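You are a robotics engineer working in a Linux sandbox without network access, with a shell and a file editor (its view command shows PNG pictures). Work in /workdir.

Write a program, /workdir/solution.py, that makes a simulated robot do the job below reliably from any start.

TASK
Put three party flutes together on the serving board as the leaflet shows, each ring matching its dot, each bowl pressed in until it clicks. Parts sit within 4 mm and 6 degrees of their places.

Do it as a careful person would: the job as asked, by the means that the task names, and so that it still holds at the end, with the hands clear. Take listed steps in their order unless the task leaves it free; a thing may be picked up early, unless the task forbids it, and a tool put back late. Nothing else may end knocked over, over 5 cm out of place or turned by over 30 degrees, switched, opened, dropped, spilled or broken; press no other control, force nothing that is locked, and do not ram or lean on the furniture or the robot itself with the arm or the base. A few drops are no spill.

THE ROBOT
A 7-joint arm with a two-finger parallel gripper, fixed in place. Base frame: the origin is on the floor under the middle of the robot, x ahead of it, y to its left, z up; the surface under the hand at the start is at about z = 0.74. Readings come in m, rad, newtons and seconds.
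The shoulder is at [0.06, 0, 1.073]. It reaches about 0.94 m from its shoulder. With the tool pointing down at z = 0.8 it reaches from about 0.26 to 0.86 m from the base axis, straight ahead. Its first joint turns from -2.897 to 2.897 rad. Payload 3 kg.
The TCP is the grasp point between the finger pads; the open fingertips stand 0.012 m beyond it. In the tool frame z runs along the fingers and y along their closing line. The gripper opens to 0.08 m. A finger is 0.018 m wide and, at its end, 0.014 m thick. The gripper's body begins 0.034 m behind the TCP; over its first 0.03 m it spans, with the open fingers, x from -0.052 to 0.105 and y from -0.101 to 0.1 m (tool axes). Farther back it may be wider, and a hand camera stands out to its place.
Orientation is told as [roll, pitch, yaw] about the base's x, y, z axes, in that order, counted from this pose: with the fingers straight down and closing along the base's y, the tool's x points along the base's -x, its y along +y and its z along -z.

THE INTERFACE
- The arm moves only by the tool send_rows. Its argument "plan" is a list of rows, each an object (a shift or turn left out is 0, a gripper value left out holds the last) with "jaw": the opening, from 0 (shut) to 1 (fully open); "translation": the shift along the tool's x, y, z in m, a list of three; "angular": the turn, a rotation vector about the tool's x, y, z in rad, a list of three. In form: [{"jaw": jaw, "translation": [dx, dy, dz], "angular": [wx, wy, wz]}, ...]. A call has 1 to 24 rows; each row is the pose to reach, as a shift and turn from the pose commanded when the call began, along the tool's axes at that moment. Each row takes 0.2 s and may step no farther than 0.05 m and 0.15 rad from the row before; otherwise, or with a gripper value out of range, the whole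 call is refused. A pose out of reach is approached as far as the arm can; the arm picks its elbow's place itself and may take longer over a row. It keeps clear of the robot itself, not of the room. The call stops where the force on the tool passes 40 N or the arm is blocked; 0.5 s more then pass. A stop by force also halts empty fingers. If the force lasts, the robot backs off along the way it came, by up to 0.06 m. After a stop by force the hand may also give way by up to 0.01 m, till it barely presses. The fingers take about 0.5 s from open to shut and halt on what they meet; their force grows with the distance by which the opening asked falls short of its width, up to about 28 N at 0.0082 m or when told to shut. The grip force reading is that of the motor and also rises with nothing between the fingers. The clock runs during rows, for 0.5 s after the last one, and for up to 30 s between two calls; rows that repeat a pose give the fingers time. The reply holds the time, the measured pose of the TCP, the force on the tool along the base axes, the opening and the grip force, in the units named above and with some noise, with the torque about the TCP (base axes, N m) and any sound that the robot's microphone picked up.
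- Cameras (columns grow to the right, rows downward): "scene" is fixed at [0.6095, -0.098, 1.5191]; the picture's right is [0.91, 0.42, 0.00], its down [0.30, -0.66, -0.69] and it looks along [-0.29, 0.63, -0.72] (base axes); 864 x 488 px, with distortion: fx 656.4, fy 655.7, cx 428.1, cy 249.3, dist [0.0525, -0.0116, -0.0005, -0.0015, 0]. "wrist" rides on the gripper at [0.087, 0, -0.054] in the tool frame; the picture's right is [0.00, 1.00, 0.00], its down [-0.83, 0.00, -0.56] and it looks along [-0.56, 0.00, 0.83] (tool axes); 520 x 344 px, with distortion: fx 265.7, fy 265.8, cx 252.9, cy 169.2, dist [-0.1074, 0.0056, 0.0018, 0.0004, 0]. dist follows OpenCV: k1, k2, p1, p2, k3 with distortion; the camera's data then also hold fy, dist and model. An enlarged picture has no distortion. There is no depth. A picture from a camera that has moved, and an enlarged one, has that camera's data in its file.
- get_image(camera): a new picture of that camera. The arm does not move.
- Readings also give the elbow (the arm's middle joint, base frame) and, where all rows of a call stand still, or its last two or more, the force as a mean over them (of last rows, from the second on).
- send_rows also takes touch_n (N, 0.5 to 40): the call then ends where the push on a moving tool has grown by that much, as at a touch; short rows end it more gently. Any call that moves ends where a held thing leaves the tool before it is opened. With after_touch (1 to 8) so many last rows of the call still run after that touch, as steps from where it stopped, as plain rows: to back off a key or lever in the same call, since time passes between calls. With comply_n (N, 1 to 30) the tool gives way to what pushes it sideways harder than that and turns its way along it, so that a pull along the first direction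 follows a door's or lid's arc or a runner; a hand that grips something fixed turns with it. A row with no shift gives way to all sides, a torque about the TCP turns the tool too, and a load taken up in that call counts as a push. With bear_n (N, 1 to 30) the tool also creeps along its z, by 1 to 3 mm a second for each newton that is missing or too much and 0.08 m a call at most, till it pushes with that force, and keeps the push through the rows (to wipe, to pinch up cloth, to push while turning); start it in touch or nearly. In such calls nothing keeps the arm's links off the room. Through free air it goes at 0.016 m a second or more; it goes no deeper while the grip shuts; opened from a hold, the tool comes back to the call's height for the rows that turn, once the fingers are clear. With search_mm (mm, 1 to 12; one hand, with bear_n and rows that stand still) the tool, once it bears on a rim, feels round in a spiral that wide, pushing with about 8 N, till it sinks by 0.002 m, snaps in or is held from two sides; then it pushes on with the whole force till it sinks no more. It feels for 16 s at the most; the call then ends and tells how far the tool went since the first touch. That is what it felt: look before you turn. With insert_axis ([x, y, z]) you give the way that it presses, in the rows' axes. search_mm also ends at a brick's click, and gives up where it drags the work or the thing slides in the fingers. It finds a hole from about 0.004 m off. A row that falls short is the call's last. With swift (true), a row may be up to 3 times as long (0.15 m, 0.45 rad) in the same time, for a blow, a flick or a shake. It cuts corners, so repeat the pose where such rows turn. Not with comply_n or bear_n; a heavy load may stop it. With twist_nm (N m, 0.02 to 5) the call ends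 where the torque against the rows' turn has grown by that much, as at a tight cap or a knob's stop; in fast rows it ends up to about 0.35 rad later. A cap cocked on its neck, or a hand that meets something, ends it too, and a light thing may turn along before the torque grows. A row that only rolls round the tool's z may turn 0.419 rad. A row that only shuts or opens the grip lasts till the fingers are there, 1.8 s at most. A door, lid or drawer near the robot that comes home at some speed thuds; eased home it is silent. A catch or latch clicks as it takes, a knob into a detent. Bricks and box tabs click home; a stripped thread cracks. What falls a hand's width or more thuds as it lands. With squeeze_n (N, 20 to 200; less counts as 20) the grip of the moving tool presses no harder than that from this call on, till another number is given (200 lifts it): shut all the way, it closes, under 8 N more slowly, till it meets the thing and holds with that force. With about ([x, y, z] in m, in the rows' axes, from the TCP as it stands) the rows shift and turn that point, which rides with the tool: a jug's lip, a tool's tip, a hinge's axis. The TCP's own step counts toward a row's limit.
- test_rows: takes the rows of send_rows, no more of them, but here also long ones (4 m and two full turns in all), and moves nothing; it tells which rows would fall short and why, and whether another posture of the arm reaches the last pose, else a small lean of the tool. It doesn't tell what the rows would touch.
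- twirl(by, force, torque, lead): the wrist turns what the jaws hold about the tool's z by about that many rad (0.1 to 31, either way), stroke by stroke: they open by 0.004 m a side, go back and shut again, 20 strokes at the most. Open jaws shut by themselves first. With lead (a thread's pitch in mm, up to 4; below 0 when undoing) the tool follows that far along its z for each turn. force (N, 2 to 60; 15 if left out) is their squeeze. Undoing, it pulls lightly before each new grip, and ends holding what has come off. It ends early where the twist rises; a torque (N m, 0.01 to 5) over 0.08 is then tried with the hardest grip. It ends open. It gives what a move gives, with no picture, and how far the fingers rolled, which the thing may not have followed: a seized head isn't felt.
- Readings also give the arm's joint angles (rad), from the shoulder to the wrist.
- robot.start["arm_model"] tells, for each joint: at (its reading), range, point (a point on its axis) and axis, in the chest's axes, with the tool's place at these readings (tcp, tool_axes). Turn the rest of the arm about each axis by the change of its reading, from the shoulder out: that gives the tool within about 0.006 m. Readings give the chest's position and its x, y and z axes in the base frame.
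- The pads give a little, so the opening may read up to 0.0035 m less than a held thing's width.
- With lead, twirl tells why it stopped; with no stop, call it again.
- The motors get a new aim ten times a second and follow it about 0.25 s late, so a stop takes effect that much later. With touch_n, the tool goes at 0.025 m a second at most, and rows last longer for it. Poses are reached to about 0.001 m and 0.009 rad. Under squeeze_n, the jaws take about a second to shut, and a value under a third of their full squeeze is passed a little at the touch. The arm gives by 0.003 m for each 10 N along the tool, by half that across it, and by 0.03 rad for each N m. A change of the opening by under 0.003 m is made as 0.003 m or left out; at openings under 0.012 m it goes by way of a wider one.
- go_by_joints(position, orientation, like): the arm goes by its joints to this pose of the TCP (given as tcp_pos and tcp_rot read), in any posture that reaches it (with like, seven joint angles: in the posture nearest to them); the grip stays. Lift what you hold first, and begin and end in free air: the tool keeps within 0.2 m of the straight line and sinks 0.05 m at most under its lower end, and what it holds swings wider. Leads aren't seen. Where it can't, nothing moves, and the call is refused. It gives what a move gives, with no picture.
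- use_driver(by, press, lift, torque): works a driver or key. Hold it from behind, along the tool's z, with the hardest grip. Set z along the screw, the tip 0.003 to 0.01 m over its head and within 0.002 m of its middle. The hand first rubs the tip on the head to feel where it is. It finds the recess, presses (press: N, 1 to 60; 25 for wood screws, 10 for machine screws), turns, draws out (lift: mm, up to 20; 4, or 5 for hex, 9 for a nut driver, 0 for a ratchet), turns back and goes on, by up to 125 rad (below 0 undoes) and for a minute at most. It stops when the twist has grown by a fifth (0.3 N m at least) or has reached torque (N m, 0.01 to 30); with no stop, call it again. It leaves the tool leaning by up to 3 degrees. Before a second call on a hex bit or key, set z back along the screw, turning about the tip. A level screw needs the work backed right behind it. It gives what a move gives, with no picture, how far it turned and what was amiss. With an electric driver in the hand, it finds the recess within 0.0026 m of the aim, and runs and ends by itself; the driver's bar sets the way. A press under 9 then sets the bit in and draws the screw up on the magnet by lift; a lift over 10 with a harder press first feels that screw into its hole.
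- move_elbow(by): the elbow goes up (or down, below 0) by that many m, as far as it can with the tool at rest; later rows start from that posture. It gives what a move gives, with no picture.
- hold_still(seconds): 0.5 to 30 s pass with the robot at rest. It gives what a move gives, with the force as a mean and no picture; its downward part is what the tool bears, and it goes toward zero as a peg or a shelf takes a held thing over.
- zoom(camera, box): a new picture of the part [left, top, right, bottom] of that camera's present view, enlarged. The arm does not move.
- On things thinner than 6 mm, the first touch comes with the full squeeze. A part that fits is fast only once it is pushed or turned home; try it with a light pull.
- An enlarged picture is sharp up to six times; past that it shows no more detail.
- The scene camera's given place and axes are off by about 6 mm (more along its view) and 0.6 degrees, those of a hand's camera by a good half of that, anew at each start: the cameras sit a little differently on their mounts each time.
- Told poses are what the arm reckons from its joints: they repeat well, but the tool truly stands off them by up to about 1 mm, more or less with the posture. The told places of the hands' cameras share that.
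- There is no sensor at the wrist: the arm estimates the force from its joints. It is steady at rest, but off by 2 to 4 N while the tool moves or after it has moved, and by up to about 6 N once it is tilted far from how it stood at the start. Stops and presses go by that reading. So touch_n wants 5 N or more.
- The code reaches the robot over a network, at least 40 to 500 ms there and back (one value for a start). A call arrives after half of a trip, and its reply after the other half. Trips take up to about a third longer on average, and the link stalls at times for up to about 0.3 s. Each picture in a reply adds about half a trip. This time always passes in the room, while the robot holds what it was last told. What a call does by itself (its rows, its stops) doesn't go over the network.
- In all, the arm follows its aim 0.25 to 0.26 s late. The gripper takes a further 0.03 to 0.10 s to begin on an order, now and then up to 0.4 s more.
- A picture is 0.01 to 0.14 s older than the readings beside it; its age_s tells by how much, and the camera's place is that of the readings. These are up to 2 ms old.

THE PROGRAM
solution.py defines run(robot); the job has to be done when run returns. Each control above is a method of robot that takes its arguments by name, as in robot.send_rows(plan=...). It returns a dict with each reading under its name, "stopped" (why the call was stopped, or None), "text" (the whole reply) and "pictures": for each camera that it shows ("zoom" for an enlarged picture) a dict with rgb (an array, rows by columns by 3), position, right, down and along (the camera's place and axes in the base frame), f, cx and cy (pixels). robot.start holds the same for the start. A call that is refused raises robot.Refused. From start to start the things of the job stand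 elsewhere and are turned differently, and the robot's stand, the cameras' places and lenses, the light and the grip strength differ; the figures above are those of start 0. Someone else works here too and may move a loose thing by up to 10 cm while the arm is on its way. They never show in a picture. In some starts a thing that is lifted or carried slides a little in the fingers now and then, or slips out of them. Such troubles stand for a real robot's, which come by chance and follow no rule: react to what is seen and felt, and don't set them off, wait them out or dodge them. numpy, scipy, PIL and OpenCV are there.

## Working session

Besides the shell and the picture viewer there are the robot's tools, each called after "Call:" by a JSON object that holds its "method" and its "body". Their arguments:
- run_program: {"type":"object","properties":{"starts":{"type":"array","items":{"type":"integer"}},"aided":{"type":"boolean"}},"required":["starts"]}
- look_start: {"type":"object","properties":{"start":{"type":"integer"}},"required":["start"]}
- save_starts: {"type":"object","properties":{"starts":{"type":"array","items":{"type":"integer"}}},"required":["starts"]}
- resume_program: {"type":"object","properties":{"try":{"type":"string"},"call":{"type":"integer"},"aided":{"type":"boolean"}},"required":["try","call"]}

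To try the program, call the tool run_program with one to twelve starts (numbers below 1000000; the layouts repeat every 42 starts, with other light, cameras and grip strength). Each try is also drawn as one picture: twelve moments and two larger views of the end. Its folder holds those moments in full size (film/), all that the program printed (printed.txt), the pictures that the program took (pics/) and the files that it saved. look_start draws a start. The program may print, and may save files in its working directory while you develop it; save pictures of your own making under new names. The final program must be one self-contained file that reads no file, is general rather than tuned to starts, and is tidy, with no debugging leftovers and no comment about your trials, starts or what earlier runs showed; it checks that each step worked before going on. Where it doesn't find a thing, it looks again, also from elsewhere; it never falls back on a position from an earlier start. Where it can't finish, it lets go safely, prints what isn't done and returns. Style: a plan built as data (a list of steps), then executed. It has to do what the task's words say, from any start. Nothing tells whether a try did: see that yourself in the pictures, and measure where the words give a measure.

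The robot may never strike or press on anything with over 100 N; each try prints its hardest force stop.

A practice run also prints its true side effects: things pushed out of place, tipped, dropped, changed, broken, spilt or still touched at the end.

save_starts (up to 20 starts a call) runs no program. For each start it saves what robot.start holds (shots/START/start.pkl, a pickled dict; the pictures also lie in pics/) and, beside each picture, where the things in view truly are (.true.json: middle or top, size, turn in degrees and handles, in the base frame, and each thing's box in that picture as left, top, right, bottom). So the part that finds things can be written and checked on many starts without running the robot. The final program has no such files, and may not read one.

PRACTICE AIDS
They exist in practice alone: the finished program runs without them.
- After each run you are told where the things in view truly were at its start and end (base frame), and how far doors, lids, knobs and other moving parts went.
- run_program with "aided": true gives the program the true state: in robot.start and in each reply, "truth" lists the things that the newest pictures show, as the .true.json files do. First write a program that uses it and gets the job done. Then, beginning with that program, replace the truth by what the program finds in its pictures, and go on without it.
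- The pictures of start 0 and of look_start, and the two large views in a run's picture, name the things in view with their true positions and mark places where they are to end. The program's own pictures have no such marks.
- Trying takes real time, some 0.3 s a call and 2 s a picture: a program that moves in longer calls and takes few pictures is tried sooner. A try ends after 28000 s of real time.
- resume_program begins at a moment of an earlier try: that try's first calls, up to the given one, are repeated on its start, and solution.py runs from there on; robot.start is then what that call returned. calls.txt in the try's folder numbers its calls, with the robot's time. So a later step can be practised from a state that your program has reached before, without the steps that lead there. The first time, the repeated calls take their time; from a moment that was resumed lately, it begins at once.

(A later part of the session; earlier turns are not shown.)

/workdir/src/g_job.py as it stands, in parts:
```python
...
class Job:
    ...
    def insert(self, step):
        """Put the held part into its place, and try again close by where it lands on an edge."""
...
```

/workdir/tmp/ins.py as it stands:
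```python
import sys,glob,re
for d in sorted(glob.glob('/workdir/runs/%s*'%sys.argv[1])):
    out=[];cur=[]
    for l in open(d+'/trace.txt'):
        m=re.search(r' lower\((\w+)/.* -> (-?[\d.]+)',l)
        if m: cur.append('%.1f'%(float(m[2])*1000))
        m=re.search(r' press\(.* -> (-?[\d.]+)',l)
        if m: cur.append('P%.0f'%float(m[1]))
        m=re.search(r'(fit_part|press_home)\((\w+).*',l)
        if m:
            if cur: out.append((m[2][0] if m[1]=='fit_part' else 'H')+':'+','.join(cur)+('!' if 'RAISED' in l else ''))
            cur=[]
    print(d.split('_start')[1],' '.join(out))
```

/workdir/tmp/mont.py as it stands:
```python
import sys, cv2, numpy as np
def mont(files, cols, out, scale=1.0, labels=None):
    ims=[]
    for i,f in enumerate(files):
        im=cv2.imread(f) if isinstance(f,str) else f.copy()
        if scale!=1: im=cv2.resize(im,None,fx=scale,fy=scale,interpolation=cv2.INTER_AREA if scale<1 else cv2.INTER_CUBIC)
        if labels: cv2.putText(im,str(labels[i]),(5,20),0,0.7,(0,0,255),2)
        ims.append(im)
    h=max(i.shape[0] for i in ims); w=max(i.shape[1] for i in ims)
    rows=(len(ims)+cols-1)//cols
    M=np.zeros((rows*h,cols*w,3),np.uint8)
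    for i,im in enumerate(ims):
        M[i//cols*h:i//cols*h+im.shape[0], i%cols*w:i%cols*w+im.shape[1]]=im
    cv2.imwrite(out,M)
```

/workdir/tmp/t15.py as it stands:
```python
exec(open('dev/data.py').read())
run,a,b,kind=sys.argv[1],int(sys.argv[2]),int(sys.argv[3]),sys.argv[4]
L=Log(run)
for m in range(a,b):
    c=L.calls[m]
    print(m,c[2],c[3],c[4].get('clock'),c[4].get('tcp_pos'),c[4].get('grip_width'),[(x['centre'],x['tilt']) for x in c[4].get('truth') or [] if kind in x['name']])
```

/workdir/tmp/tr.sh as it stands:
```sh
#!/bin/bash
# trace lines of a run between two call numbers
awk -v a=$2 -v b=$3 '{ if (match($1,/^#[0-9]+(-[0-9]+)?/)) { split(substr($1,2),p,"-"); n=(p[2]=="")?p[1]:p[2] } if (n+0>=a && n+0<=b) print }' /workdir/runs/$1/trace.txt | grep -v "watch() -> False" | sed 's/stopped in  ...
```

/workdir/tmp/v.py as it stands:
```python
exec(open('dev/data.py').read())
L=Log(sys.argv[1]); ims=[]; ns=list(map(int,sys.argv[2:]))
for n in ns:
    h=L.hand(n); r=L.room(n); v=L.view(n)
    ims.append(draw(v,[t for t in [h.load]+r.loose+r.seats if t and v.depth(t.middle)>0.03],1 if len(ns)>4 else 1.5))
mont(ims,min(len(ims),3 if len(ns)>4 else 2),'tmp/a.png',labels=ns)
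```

Call:
{"method": "run_program", "body": {"starts": [57,59,60,62,63,64,65,66], "aided": true}}

```text
start 57: the program ran to its end; ended at 605 s after 393 calls; force stops 0; side effects: none; picture: runs/019_start57/film.png
truly, at the start (base frame, m): 
truly, at the end (base frame, m): serving board middle [0.568, 0.058, 0.749], turned -86.0 degrees; flute foot middle [0.583, -0.03, 0.768], turned 97.0 degrees; red marker ring middle [0.573, 0.147, 0.765], turned -104.0 degrees; flute foot middle [0.573, 0.146, 0.768], turned 168.0 degrees; teal marker ring middle [0.578, 0.06, 0.765], turned 105.0 degrees; flute foot middle [0.578, 0.059, 0.768], turned 46.0 degrees; purple marker ring middle [0.583, -0.031, 0.765], turned 34.0 degrees; flute bowl middle [0.578, 0.059, 0.848], turned -50.0 degrees; flute bowl middle [0.573, 0.146, 0.848], turned 165.0 degrees; flute bowl middle [0.583, -0.03, 0.848], turned -165.0 degrees; flute leaflet middle [0.903, 0.141, 0.873], turned -99.0 degrees
#66 put the foot at the teal dot: DEV dropped the foot
#105 put the foot at the purple dot: the foot left the fingers
#119 put the foot at the purple dot: the foot left the fingers
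#159 put the ring at the red dot: DEV dropped the ring
#281 put the bowl at the teal dot: DEV dropped the bowl
#319 put the bowl at the teal dot: a bowl had to be put elsewhere first
#393 The three flutes are put together.
#393 END calls=393 clock=605 cpu=80

start 59: the program ran to its end; ended at 776 s after 477 calls; force stops 0; side effects: none; picture: runs/019_start59/film.png
truly, at the start (base frame, m): 
truly, at the end (base frame, m): serving board middle [0.593, 0.092, 0.749], turned -89.0 degrees; flute foot middle [0.601, 0.181, 0.768], turned -136.0 degrees; red marker ring middle [0.602, 0.181, 0.765], turned 20.0 degrees; flute foot middle [0.602, 0.091, 0.768], turned 107.0 degrees; teal marker ring middle [0.602, 0.091, 0.765], turned -37.0 degrees; flute foot middle [0.604, 0.003, 0.768], turned 98.0 degrees; purple marker ring middle [0.604, 0.004, 0.765], turned 31.0 degrees; flute bowl middle [0.601, 0.181, 0.848], turned 159.0 degrees; flute bowl middle [0.577, -0.095, 0.816], turned -110.0 degrees; flute leaflet middle [0.928, 0.092, 0.873], turned -99.0 degrees
#96 put the foot at the purple dot: DEV dropped the foot
#137 put the ring at the red dot: DEV dropped the ring
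#148 put the ring at the red dot: the ring cannot be got at
#223 put the ring at the red dot: the ring was not seen in its place
#328 put the bowl at the teal dot: DEV dropped the bowl
#347 put the bowl at the teal dot: the bowl cannot be got at
#356 put the bowl at the teal dot: the bowl cannot be got at
#365 put the bowl at the teal dot: the bowl cannot be got at
#374 put the bowl at the teal dot: the bowl cannot be got at
#383 put the bowl at the teal dot: the bowl cannot be got at
#392 put the bowl at the teal dot: the bowl cannot be got at
#401 put the bowl at the teal dot: the bowl cannot be got at
#410 put the bowl at the purple dot: the bowl cannot be got at
#419 put the bowl at the purple dot: the bowl cannot be got at
#428 put the bowl at the purple dot: the bowl cannot be got at
#437 put the bowl at the purple dot: the bowl cannot be got at
#446 put the bowl at the purple dot: the bowl cannot be got at
#455 put the bowl at the purple dot: the bowl cannot be got at
#464 put the bowl at the purple dot: the bowl cannot be got at
#473 put the bowl at the purple dot: the bowl cannot be got at
#477 Not done: put the bowl at the teal dot; press the bowl at the teal dot till it clicks; put the bowl at the purple dot; press the bowl at the purple dot till it clicks
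#477 END calls=477 clock=775 cpu=131

start 60: the program ran to its end; ended at 755 s after 395 calls; force stops 0; side effects: none; picture: runs/019_start60/film.png
truly, at the start (base frame, m): 
truly, at the end (base frame, m): serving board middle [0.427, -0.037, 0.749], turned 14.0 degrees; flute foot middle [0.509, -0.005, 0.768], turned 95.0 degrees; red marker ring middle [0.34, -0.05, 0.765], turned -48.0 degrees; flute foot middle [0.339, -0.05, 0.768], turned 94.0 degrees; teal marker ring middle [0.424, -0.027, 0.765], turned 13.0 degrees; flute foot middle [0.423, -0.028, 0.768], turned 47.0 degrees; purple marker ring middle [0.509, -0.006, 0.765], turned -117.0 degrees; flute bowl middle [0.509, -0.005, 0.848], turned 178.0 degrees; flute bowl middle [0.423, -0.028, 0.848], turned -117.0 degrees; flute bowl middle [0.339, -0.05, 0.848], turned -123.0 degrees; flute leaflet middle [0.829, 0.024, 0.873], turned -89.0 degrees
#67 put the foot at the teal dot: DEV dropped the foot
#209 put the ring at the red dot: DEV dropped the ring
#248 put the bowl at the purple dot: DEV dropped the bowl
#284 put the bowl at the purple dot: a bowl had to be put elsewhere first
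#395 The three flutes are put together.
#395 END calls=395 clock=754 cpu=80

start 62: the program ran to its end; ended at 529 s after 331 calls; force stops 0; side effects: none; picture: runs/019_start62/film.png
truly, at the start (base frame, m): 
truly, at the end (base frame, m): serving board middle [0.398, 0.561, 0.749], turned -46.0 degrees; flute foot middle [0.468, 0.504, 0.768], turned 68.0 degrees; red marker ring middle [0.344, 0.629, 0.765], turned -24.0 degrees; flute foot middle [0.405, 0.567, 0.768], turned -138.0 degrees; teal marker ring middle [0.405, 0.567, 0.765], turned -34.0 degrees; flute foot middle [0.344, 0.63, 0.768], turned 37.0 degrees; purple marker ring middle [0.469, 0.504, 0.765], turned -175.0 degrees; flute bowl middle [0.405, 0.567, 0.848], turned -85.0 degrees; flute bowl middle [0.344, 0.63, 0.848], turned 163.0 degrees; flute bowl middle [0.468, 0.504, 0.848], turned -85.0 degrees; flute leaflet middle [0.682, 0.776, 0.873], turned -49.0 degrees
#40 put the foot at the red dot: DEV dropped the foot
#150 put the ring at the teal dot: DEV dropped the ring
#250 put the bowl at the teal dot: DEV dropped the bowl
#331 The three flutes are put together.
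#331 END calls=331 clock=528 cpu=62

start 63: the program ran to its end; ended at 656 s after 395 calls; force stops 0; side effects: none; picture: runs/019_start63/film.png
truly, at the start (base frame, m): 
truly, at the end (base frame, m): serving board middle [0.398, 0.062, 0.749], turned 21.0 degrees; flute foot middle [0.477, 0.103, 0.768], turned 29.0 degrees; red marker ring middle [0.313, 0.041, 0.765], turned -22.0 degrees; flute foot middle [0.313, 0.041, 0.768], turned 30.0 degrees; teal marker ring middle [0.394, 0.072, 0.765], turned 177.0 degrees; flute foot middle [0.395, 0.072, 0.768], turned -22.0 degrees; purple marker ring middle [0.477, 0.103, 0.765], turned -110.0 degrees; flute bowl middle [0.395, 0.072, 0.848], turned -137.0 degrees; flute bowl middle [0.313, 0.041, 0.848], turned -143.0 degrees; flute bowl middle [0.477, 0.103, 0.848], turned 126.0 degrees
#47 put the foot at the purple dot: DEV dropped the foot
#157 put the ring at the teal dot: the ring left the fingers
#182 put the ring at the teal dot: DEV dropped the ring
#292 put the bowl at the teal dot: DEV dropped the bowl
#352 put the bowl at the red dot: a bowl had to be put elsewhere first
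#395 The three flutes are put together.
#395 END calls=395 clock=656 cpu=96

start 64: the program ran to its end; ended at 731 s after 530 calls; force stops 0; side effects: none; picture: runs/019_start64/film.png
truly, at the start (base frame, m): serving board middle [0.266, 0.472, 0.749], turned -135.0 degrees; flute foot middle [0.155, 0.794, 0.756], turned 58.0 degrees; red marker ring middle [0.434, 0.673, 0.745], turned 99.0 degrees; flute foot middle [0.213, 0.642, 0.756], turned -34.0 degrees; teal marker ring middle [0.169, 0.521, 0.745], turned -135.0 degrees; flute foot middle [0.321, 0.677, 0.756], turned 21.0 degrees; purple marker ring middle [0.128, 0.479, 0.745], turned 62.0 degrees; flute bowl middle [0.484, 0.501, 0.816], turned -33.0 degrees; flute bowl middle [0.539, 0.309, 0.816], turned -65.0 degrees; flute bowl middle [0.578, 0.423, 0.816], turned -60.0 degrees
truly, at the end (base frame, m): serving board middle [0.266, 0.472, 0.749], turned -135.0 degrees; flute foot middle [0.273, 0.465, 0.768], turned 82.0 degrees; red marker ring middle [0.336, 0.527, 0.765], turned 76.0 degrees; flute foot middle [0.336, 0.528, 0.768], turned -66.0 degrees; teal marker ring middle [0.274, 0.465, 0.765], turned -173.0 degrees; flute foot middle [0.212, 0.402, 0.768], turned 17.0 degrees; purple marker ring middle [0.213, 0.402, 0.765], turned 25.0 degrees; flute bowl middle [0.212, 0.402, 0.848], turned -102.0 degrees; flute bowl middle [0.336, 0.528, 0.848], turned -101.0 degrees; flute bowl middle [0.273, 0.465, 0.848], turned 166.0 degrees
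#62 put the foot at the teal dot: DEV dropped the foot
#239 put the foot at the teal dot: the foot did not go into its place
#321 put the ring at the red dot: DEV dropped the ring
#447 put the bowl at the teal dot: DEV dropped the bowl
#530 The three flutes are put together.
#530 END calls=530 clock=731 cpu=102

start 65: the program ran to its end; ended at 913 s after 508 calls; force stops 0; side effects: none; picture: runs/019_start65/film.png
truly, at the start (base frame, m): serving board middle [0.4, 0.477, 0.749], turned -45.0 degrees; flute foot middle [0.234, 0.389, 0.756], turned 82.0 degrees; red marker ring middle [0.422, 0.608, 0.745], turned -140.0 degrees; flute foot middle [0.162, 0.544, 0.756], turned 125.0 degrees; teal marker ring middle [0.428, 0.708, 0.745], turned 28.0 degrees; flute foot middle [0.338, 0.73, 0.756], turned -172.0 degrees; purple marker ring middle [0.55, 0.534, 0.745], turned 9.0 degrees; flute bowl middle [0.374, 0.308, 0.816], turned -69.0 degrees; flute bowl middle [0.547, 0.271, 0.816], turned -54.0 degrees; flute bowl middle [0.592, 0.42, 0.816], turned -39.0 degrees; e-shaped letter middle [0.823, 0.153, 0.794], turned -45.0 degrees
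truly, at the end (base frame, m): serving board middle [0.4, 0.477, 0.749], turned -45.0 degrees; flute foot middle [0.47, 0.423, 0.768], turned 82.0 degrees; red marker ring middle [0.344, 0.545, 0.765], turned 153.0 degrees; flute foot middle [0.344, 0.545, 0.768], turned 95.0 degrees; teal marker ring middle [0.408, 0.484, 0.765], turned -47.0 degrees; flute foot middle [0.407, 0.484, 0.768], turned -133.0 degrees; purple marker ring middle [0.47, 0.423, 0.765], turned 71.0 degrees; flute bowl middle [0.374, 0.308, 0.816], turned -69.0 degrees; flute bowl middle [0.487, 0.704, 0.764], turned -132.0 degrees; flute bowl middle [0.592, 0.42, 0.816], turned -39.0 degrees; flute leaflet middle [0.684, 0.694, 0.873], turned -40.0 degrees
#45 put the foot at the red dot: DEV dropped the foot
#78 put the foot at the teal dot: the foot is not as it was seen
#161 put the ring at the teal dot: the ring left the fingers
#178 put the ring at the teal dot: DEV dropped the ring
#193 put the ring at the teal dot: the ring left the fingers
#272 put the bowl at the red dot: DEV dropped the bowl
#284 put the bowl at the red dot: the bowl cannot be got at
#294 put the bowl at the red dot: the bowl cannot be got at
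#304 put the bowl at the red dot: the bowl cannot be got at
#314 put the bowl at the red dot: the bowl cannot be got at
#324 put the bowl at the red dot: the bowl cannot be got at
#334 put the bowl at the red dot: the bowl cannot be got at
#344 put the bowl at the red dot: the bowl cannot be got at
#354 put the bowl at the teal dot: the bowl cannot be got at
#364 put the bowl at the teal dot: the bowl cannot be got at
#374 put the bowl at the teal dot: the bowl cannot be got at
#384 put the bowl at the teal dot: the bowl cannot be got at
#394 put the bowl at the teal dot: the bowl cannot be got at
#404 put the bowl at the teal dot: the bowl cannot be got at
#414 put the bowl at the teal dot: the bowl cannot be got at
#424 put the bowl at the teal dot: the bowl cannot be got at
#434 put the bowl at the purple dot: the bowl cannot be got at
#444 put the bowl at the purple dot: the bowl cannot be got at
#454 put the bowl at the purple dot: the bowl cannot be got at
#464 put the bowl at the purple dot: the bowl cannot be got at
#474 put the bowl at the purple dot: the bowl cannot be got at
#484 put the bowl at the purple dot: the bowl cannot be got at
#494 put the bowl at the purple dot: the bowl cannot be got at
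#504 put the bowl at the purple dot: the bowl cannot be got at
#508 Not done: put the bowl at the red dot; press the bowl at the red dot till it clicks; put the bowl at the teal dot; press the bowl at the teal dot till it clicks; put the bowl at the purple dot; press the bowl at the purple dot till it clicks
#508 END calls=508 clock=912 cpu=169

start 66: the program ran to its end; ended at 573 s after 344 calls; force stops 0; side effects: none; picture: runs/019_start66/film.png
truly, at the start (base frame, m): 
truly, at the end (base frame, m): serving board middle [0.384, -0.044, 0.749], turned 179.0 degrees; flute foot middle [0.296, -0.053, 0.768], turned 134.0 degrees; red marker ring middle [0.474, -0.056, 0.765], turned 113.0 degrees; flute foot middle [0.473, -0.056, 0.768], turned -78.0 degrees; teal marker ring middle [0.384, -0.054, 0.765], turned 74.0 degrees; flute foot middle [0.384, -0.054, 0.768], turned -113.0 degrees; purple marker ring middle [0.297, -0.052, 0.765], turned 3.0 degrees; flute bowl middle [0.473, -0.056, 0.848], turned -159.0 degrees; flute bowl middle [0.384, -0.054, 0.848], turned 120.0 degrees; flute bowl middle [0.296, -0.053, 0.848], turned -174.0 degrees
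#70 put the foot at the teal dot: DEV dropped the foot
#136 put the ring at the red dot: DEV dropped the ring
#258 put the bowl at the teal dot: DEV dropped the bowl
#344 The three flutes are put together.
#344 END calls=344 clock=572 cpu=68
```

```bash
cd /workdir && python3 tmp/ins.py 019; for s in 59 65; do grep "examine\|DEV drop at" runs/019_start$s/trace.txt | cut -c1-170 | head -9; done; tmp/tr.sh 019_start64 62 100 | grep -v "^[a-z]*/" | cut -c1-170; python3 - <<'E'
import sys; sys.path.insert(0,'/workdir/tmp')
from mont import mont; import cv2
mont([cv2.imread('/workdir/runs/019_start%d/film.png'%s)[600:] for s in (59,65)],1,'/workdir/tmp/a.png')
E
```

```text
57 f:-1.5 f:-0.1 f:-0.4 r:0.4 r:0.7 r:0.2 b:1.4,P20 b:1.4! b:12.1,1.1,P18 b:1.3,P14
59 f:-0.2 f:-1.3 f:-0.7 r:21.7,20.9,21.3,21.9,21.7,22.1,21.5,1.3! r:0.8 r:0.8 b:-0.2,P23
60 f:-0.0 f:0.1 f:-0.9 r:19.9,19.7,24.8,23.8,3.4 r:0.4 r:0.6 b:2.2! b:0.5,P22 b:1.9,P23 b:1.9,P24
62 f:-0.3 f:-0.4 f:-1.1 r:0.4 r:0.0 r:0.5 b:1.5,P14 b:1.5,P21 b:3.1,P13
63 f:0.2 f:0.4 f:-0.7 r:0.7 r:0.9 r:0.4 b:1.9,P18 b:0.8,P24 b:1.2! b:0.5,P17
64 f:-1.1 f:6.1,5.8,5.0,5.4,4.8,4.9,5.0,5.6,4.9,5.0,4.3,4.9,5.3,5.3,4.4,4.8,4.6,4.3,5.0,-9.2! f:-0.5 f:-1.3 r:0.3 r:0.5 r:0.7 b:1.2,P21 b:1.2,P17 b:0.8,P12
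65 f:-0.6 f:-0.4 f:-0.1 r:1.0 r:0.2 r:0.2
66 f:-0.6 f:0.0 f:-0.4 r:0.2 r:0.1 r:0.3 b:1.1,P20 b:0.4,P21 b:0.7,P20
   DEV drop at 16/18 [0.5639 0.0142 0.7997] z=[-0.2  -0.15 -0.97] x=[-0.77 -0.59  0.25]
   DEV drop at 17/21 [0.6253 0.144  0.8212] z=[-0.06  0.22 -0.97] x=[ 0.27 -0.93 -0.23]
   #141-148 t=226 cpu=0.9 examine(('ring', 'red'), [0.6442 0.108  0.7606]) -> ring/red@[0.6457 0.1096 0.7599]^[-0.671 -0.098  0.735] 
   #152-159 t=244 cpu=1.0 examine(('ring', 'red'), [0.6452 0.1083 0.7606]) -> ring/red@[0.6456 0.1096 0.7596]^[-0.636 -0.078  0.768] 
   DEV drop at 17/33 [0.5411 0.0472 0.8921] z=[0.72 0.69 0.04] x=[-0.69  0.73 -0.03]
   #341-347 t=520 cpu=2.8 examine(('bowl', 'pink'), [0.3062 0.6598 0.7606]) -> bowl/pink@[0.3491 0.6752 0.7646]^[-0.905 -0.425  0.   ] 
   #350-356 t=538 cpu=2.8 examine(('bowl', 'pink'), [0.3074 0.6571 0.7606]) -> bowl/pink@[0.3494 0.675  0.7646]^[-0.907 -0.421  0.   ] 
   #359-365 t=557 cpu=2.7 examine(('bowl', 'pink'), [0.3059 0.6564 0.7606]) -> bowl/pink@[0.3492 0.6755 0.7646]^[-0.905 -0.425  0.   ] 
   #368-374 t=574 cpu=2.5 examine(('bowl', 'pink'), [0.3142 0.6606 0.7606]) -> bowl/pink@[0.349  0.6754 0.7646]^[-0.905 -0.426  0.   ] 
   DEV drop at 6/11 [0.2218 0.6042 0.7991] z=[-0.   -0.01 -1.  ] x=[ 0.75  0.66 -0.01]
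   DEV drop at 16/23 [0.4273 0.603  0.81  ] z=[-0.01  0.   -1.  ] x=[-0.92  0.38  0.01]
   DEV drop at 14/15 [0.4048 0.5173 0.9624] z=[ 0.94  0.33 -0.05] x=[-0.17  0.35 -0.92]
   #278-284 t=460 cpu=2.4 examine(('bowl', 'pink'), [0.4729 0.714  0.7618]) -> bowl/pink@[0.4259 0.7514 0.7658]^[ 0.776 -0.631  0.   ] 
   #288-294 t=480 cpu=2.6 examine(('bowl', 'pink'), [0.465  0.7234 0.7618]) -> bowl/pink@[0.4262 0.7515 0.7658]^[ 0.774 -0.633  0.   ] 
   #298-304 t=500 cpu=2.5 examine(('bowl', 'pink'), [0.4723 0.7179 0.7618]) -> bowl/pink@[0.426  0.7513 0.7658]^[ 0.775 -0.632  0.   ] 
   #308-314 t=521 cpu=2.5 examine(('bowl', 'pink'), [0.4681 0.721  0.7618]) -> bowl/pink@[0.4261 0.7514 0.7658]^[ 0.774 -0.633  0.   ] 
   #318-324 t=542 cpu=2.6 examine(('bowl', 'pink'), [0.4661 0.723  0.7618]) -> bowl/pink@[0.426  0.7516 0.7658]^[ 0.773 -0.634  0.   ] 
   #328-334 t=563 cpu=2.6 examine(('bowl', 'pink'), [0.465  0.7235 0.7618]) -> bowl/pink@[0.4261 0.7516 0.7658]^[ 0.774 -0.633  0.   ] 
#58-62 t=105 carry([1 foot], 0.0110) RAISED
#49-62 t=105 fit_part(foot, teal) RAISED
put the foot at the teal dot: DEV dropped the foot
#62-62 t=105 cpu=0.3 plan([100]) -> Route(joints=False n=19 rise=6 z=[-0.14 -0.29 -0.95]) 
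#66-66 t=112 cpu=0.1 plan([100]) -> Route(joints=False n=9 rise=0 z=[ 0.03 -0.07 -1.  ]) 
#69-69 t=117 cpu=0.2 plan([100]) -> Route(joints=False n=14 rise=1 z=[-0.08 -0.02 -1.  ]) 
#66-73 t=122 cpu=1.2 examine(('foot', 'gold'), [0.2367 0.4631 0.7604]) -> None 
#73-73 t=122 cpu=0.2 plan([100]) -> Route(joints=False n=19 rise=1 z=[ 0.01 -0.32 -0.95]) 
#77-77 t=130 cpu=0.1 plan([100]) -> Route(joints=False n=10 rise=0 z=[-0.14 -0.29 -0.95]) 
#80-80 t=134 cpu=0.1 plan([100]) -> Route(joints=False n=10 rise=0 z=[-0.26 -0.18 -0.95]) 
#83-83 t=140 cpu=0.2 plan([100]) -> Route(joints=False n=9 rise=0 z=[-0.32 -0.   -0.95]) 
#86-86 t=144 cpu=0.2 plan([100]) -> Route(joints=False n=13 rise=0 z=[ 0.01 -0.32 -0.95]) 
#89-89 t=149 cpu=0.2 plan([100]) -> Route(joints=False n=10 rise=0 z=[ 0.08 -0.1  -0.99]) 
#92-92 t=154 cpu=0.2 plan([100]) -> Route(joints=False n=14 rise=0 z=[-0.1  -0.07 -0.99]) 
#95-95 t=159 cpu=0.2 plan([100]) -> Route(joints=True n=3 rise=0 z=[ 0.06 -0.11 -0.99]) 
#100-100 t=165 cpu=0.2 plan([100]) -> Route(joints=False n=16 rise=0 z=[-0.14 -0.29 -0.95]) 
```

View /workdir/tmp/a.png

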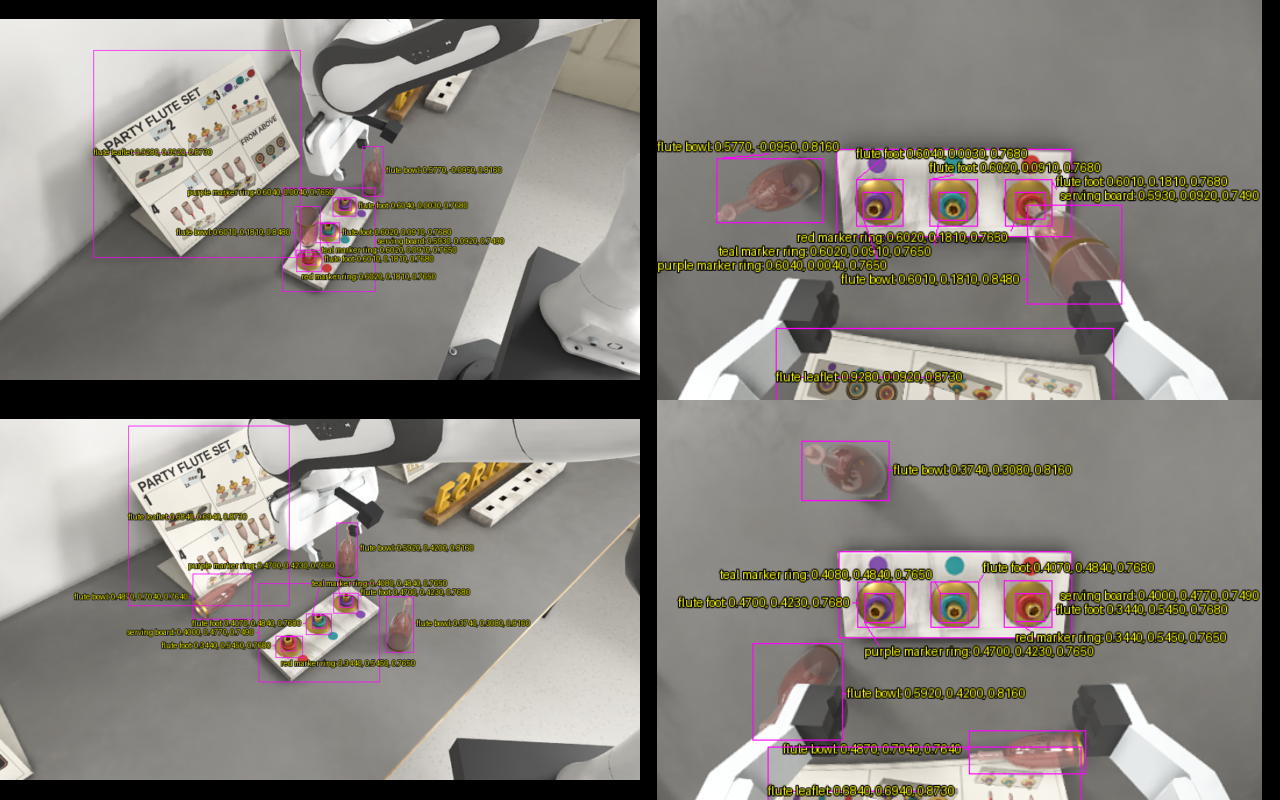

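```bash
cd /workdir && python3 tmp/t15.py 019_start64 66 67 foot; grep "examine\|search" runs/019_start64/trace.txt | cut -c1-170; python3 tmp/v.py 019_start64 66 69 73 2>&1 | tail -1; cp tmp/a.png tmp/b.png;  python3 tmp/v.py 019_start59 344 347
```

```text
66 get_image {'camera': 'wrist'} None None None [([0.155, 0.794, 0.756], 0), ([0.336, 0.528, 0.768], 0), ([0.236, 0.465, 0.774], 0)]
   #66-73 t=122 cpu=1.2 examine(('foot', 'gold'), [0.2367 0.4631 0.7604]) -> None 
   #103-109 t=182 cpu=1.6 examine(('foot', 'gold'), [0.7057 0.2426 0.7604]) -> None 
   #62-113 t=188 cpu=11.8 search([('foot', 'gold')]) -> None 
   #278-285 t=387 cpu=1.3 examine(('foot', 'gold'), [0.2513 0.4088 0.7604]) -> foot/gold@[0.2516 0.4092 0.7578]^[0.004 0.013 1.   ] 
   #272-285 t=387 cpu=2.1 search([('foot', 'gold')]) -> None 
   #321-325 t=440 cpu=1.1 search([('ring', 'red')]) -> None 
   #452-459 t=626 cpu=2.5 examine(('bowl', 'pink'), [0.6053 0.4968 0.7604]) -> bowl/pink@[0.557  0.4684 0.7644]^[0.886 0.464 0.   ] 
   #447-459 t=626 cpu=3.1 search([('bowl', 'pink')]) -> None 
```

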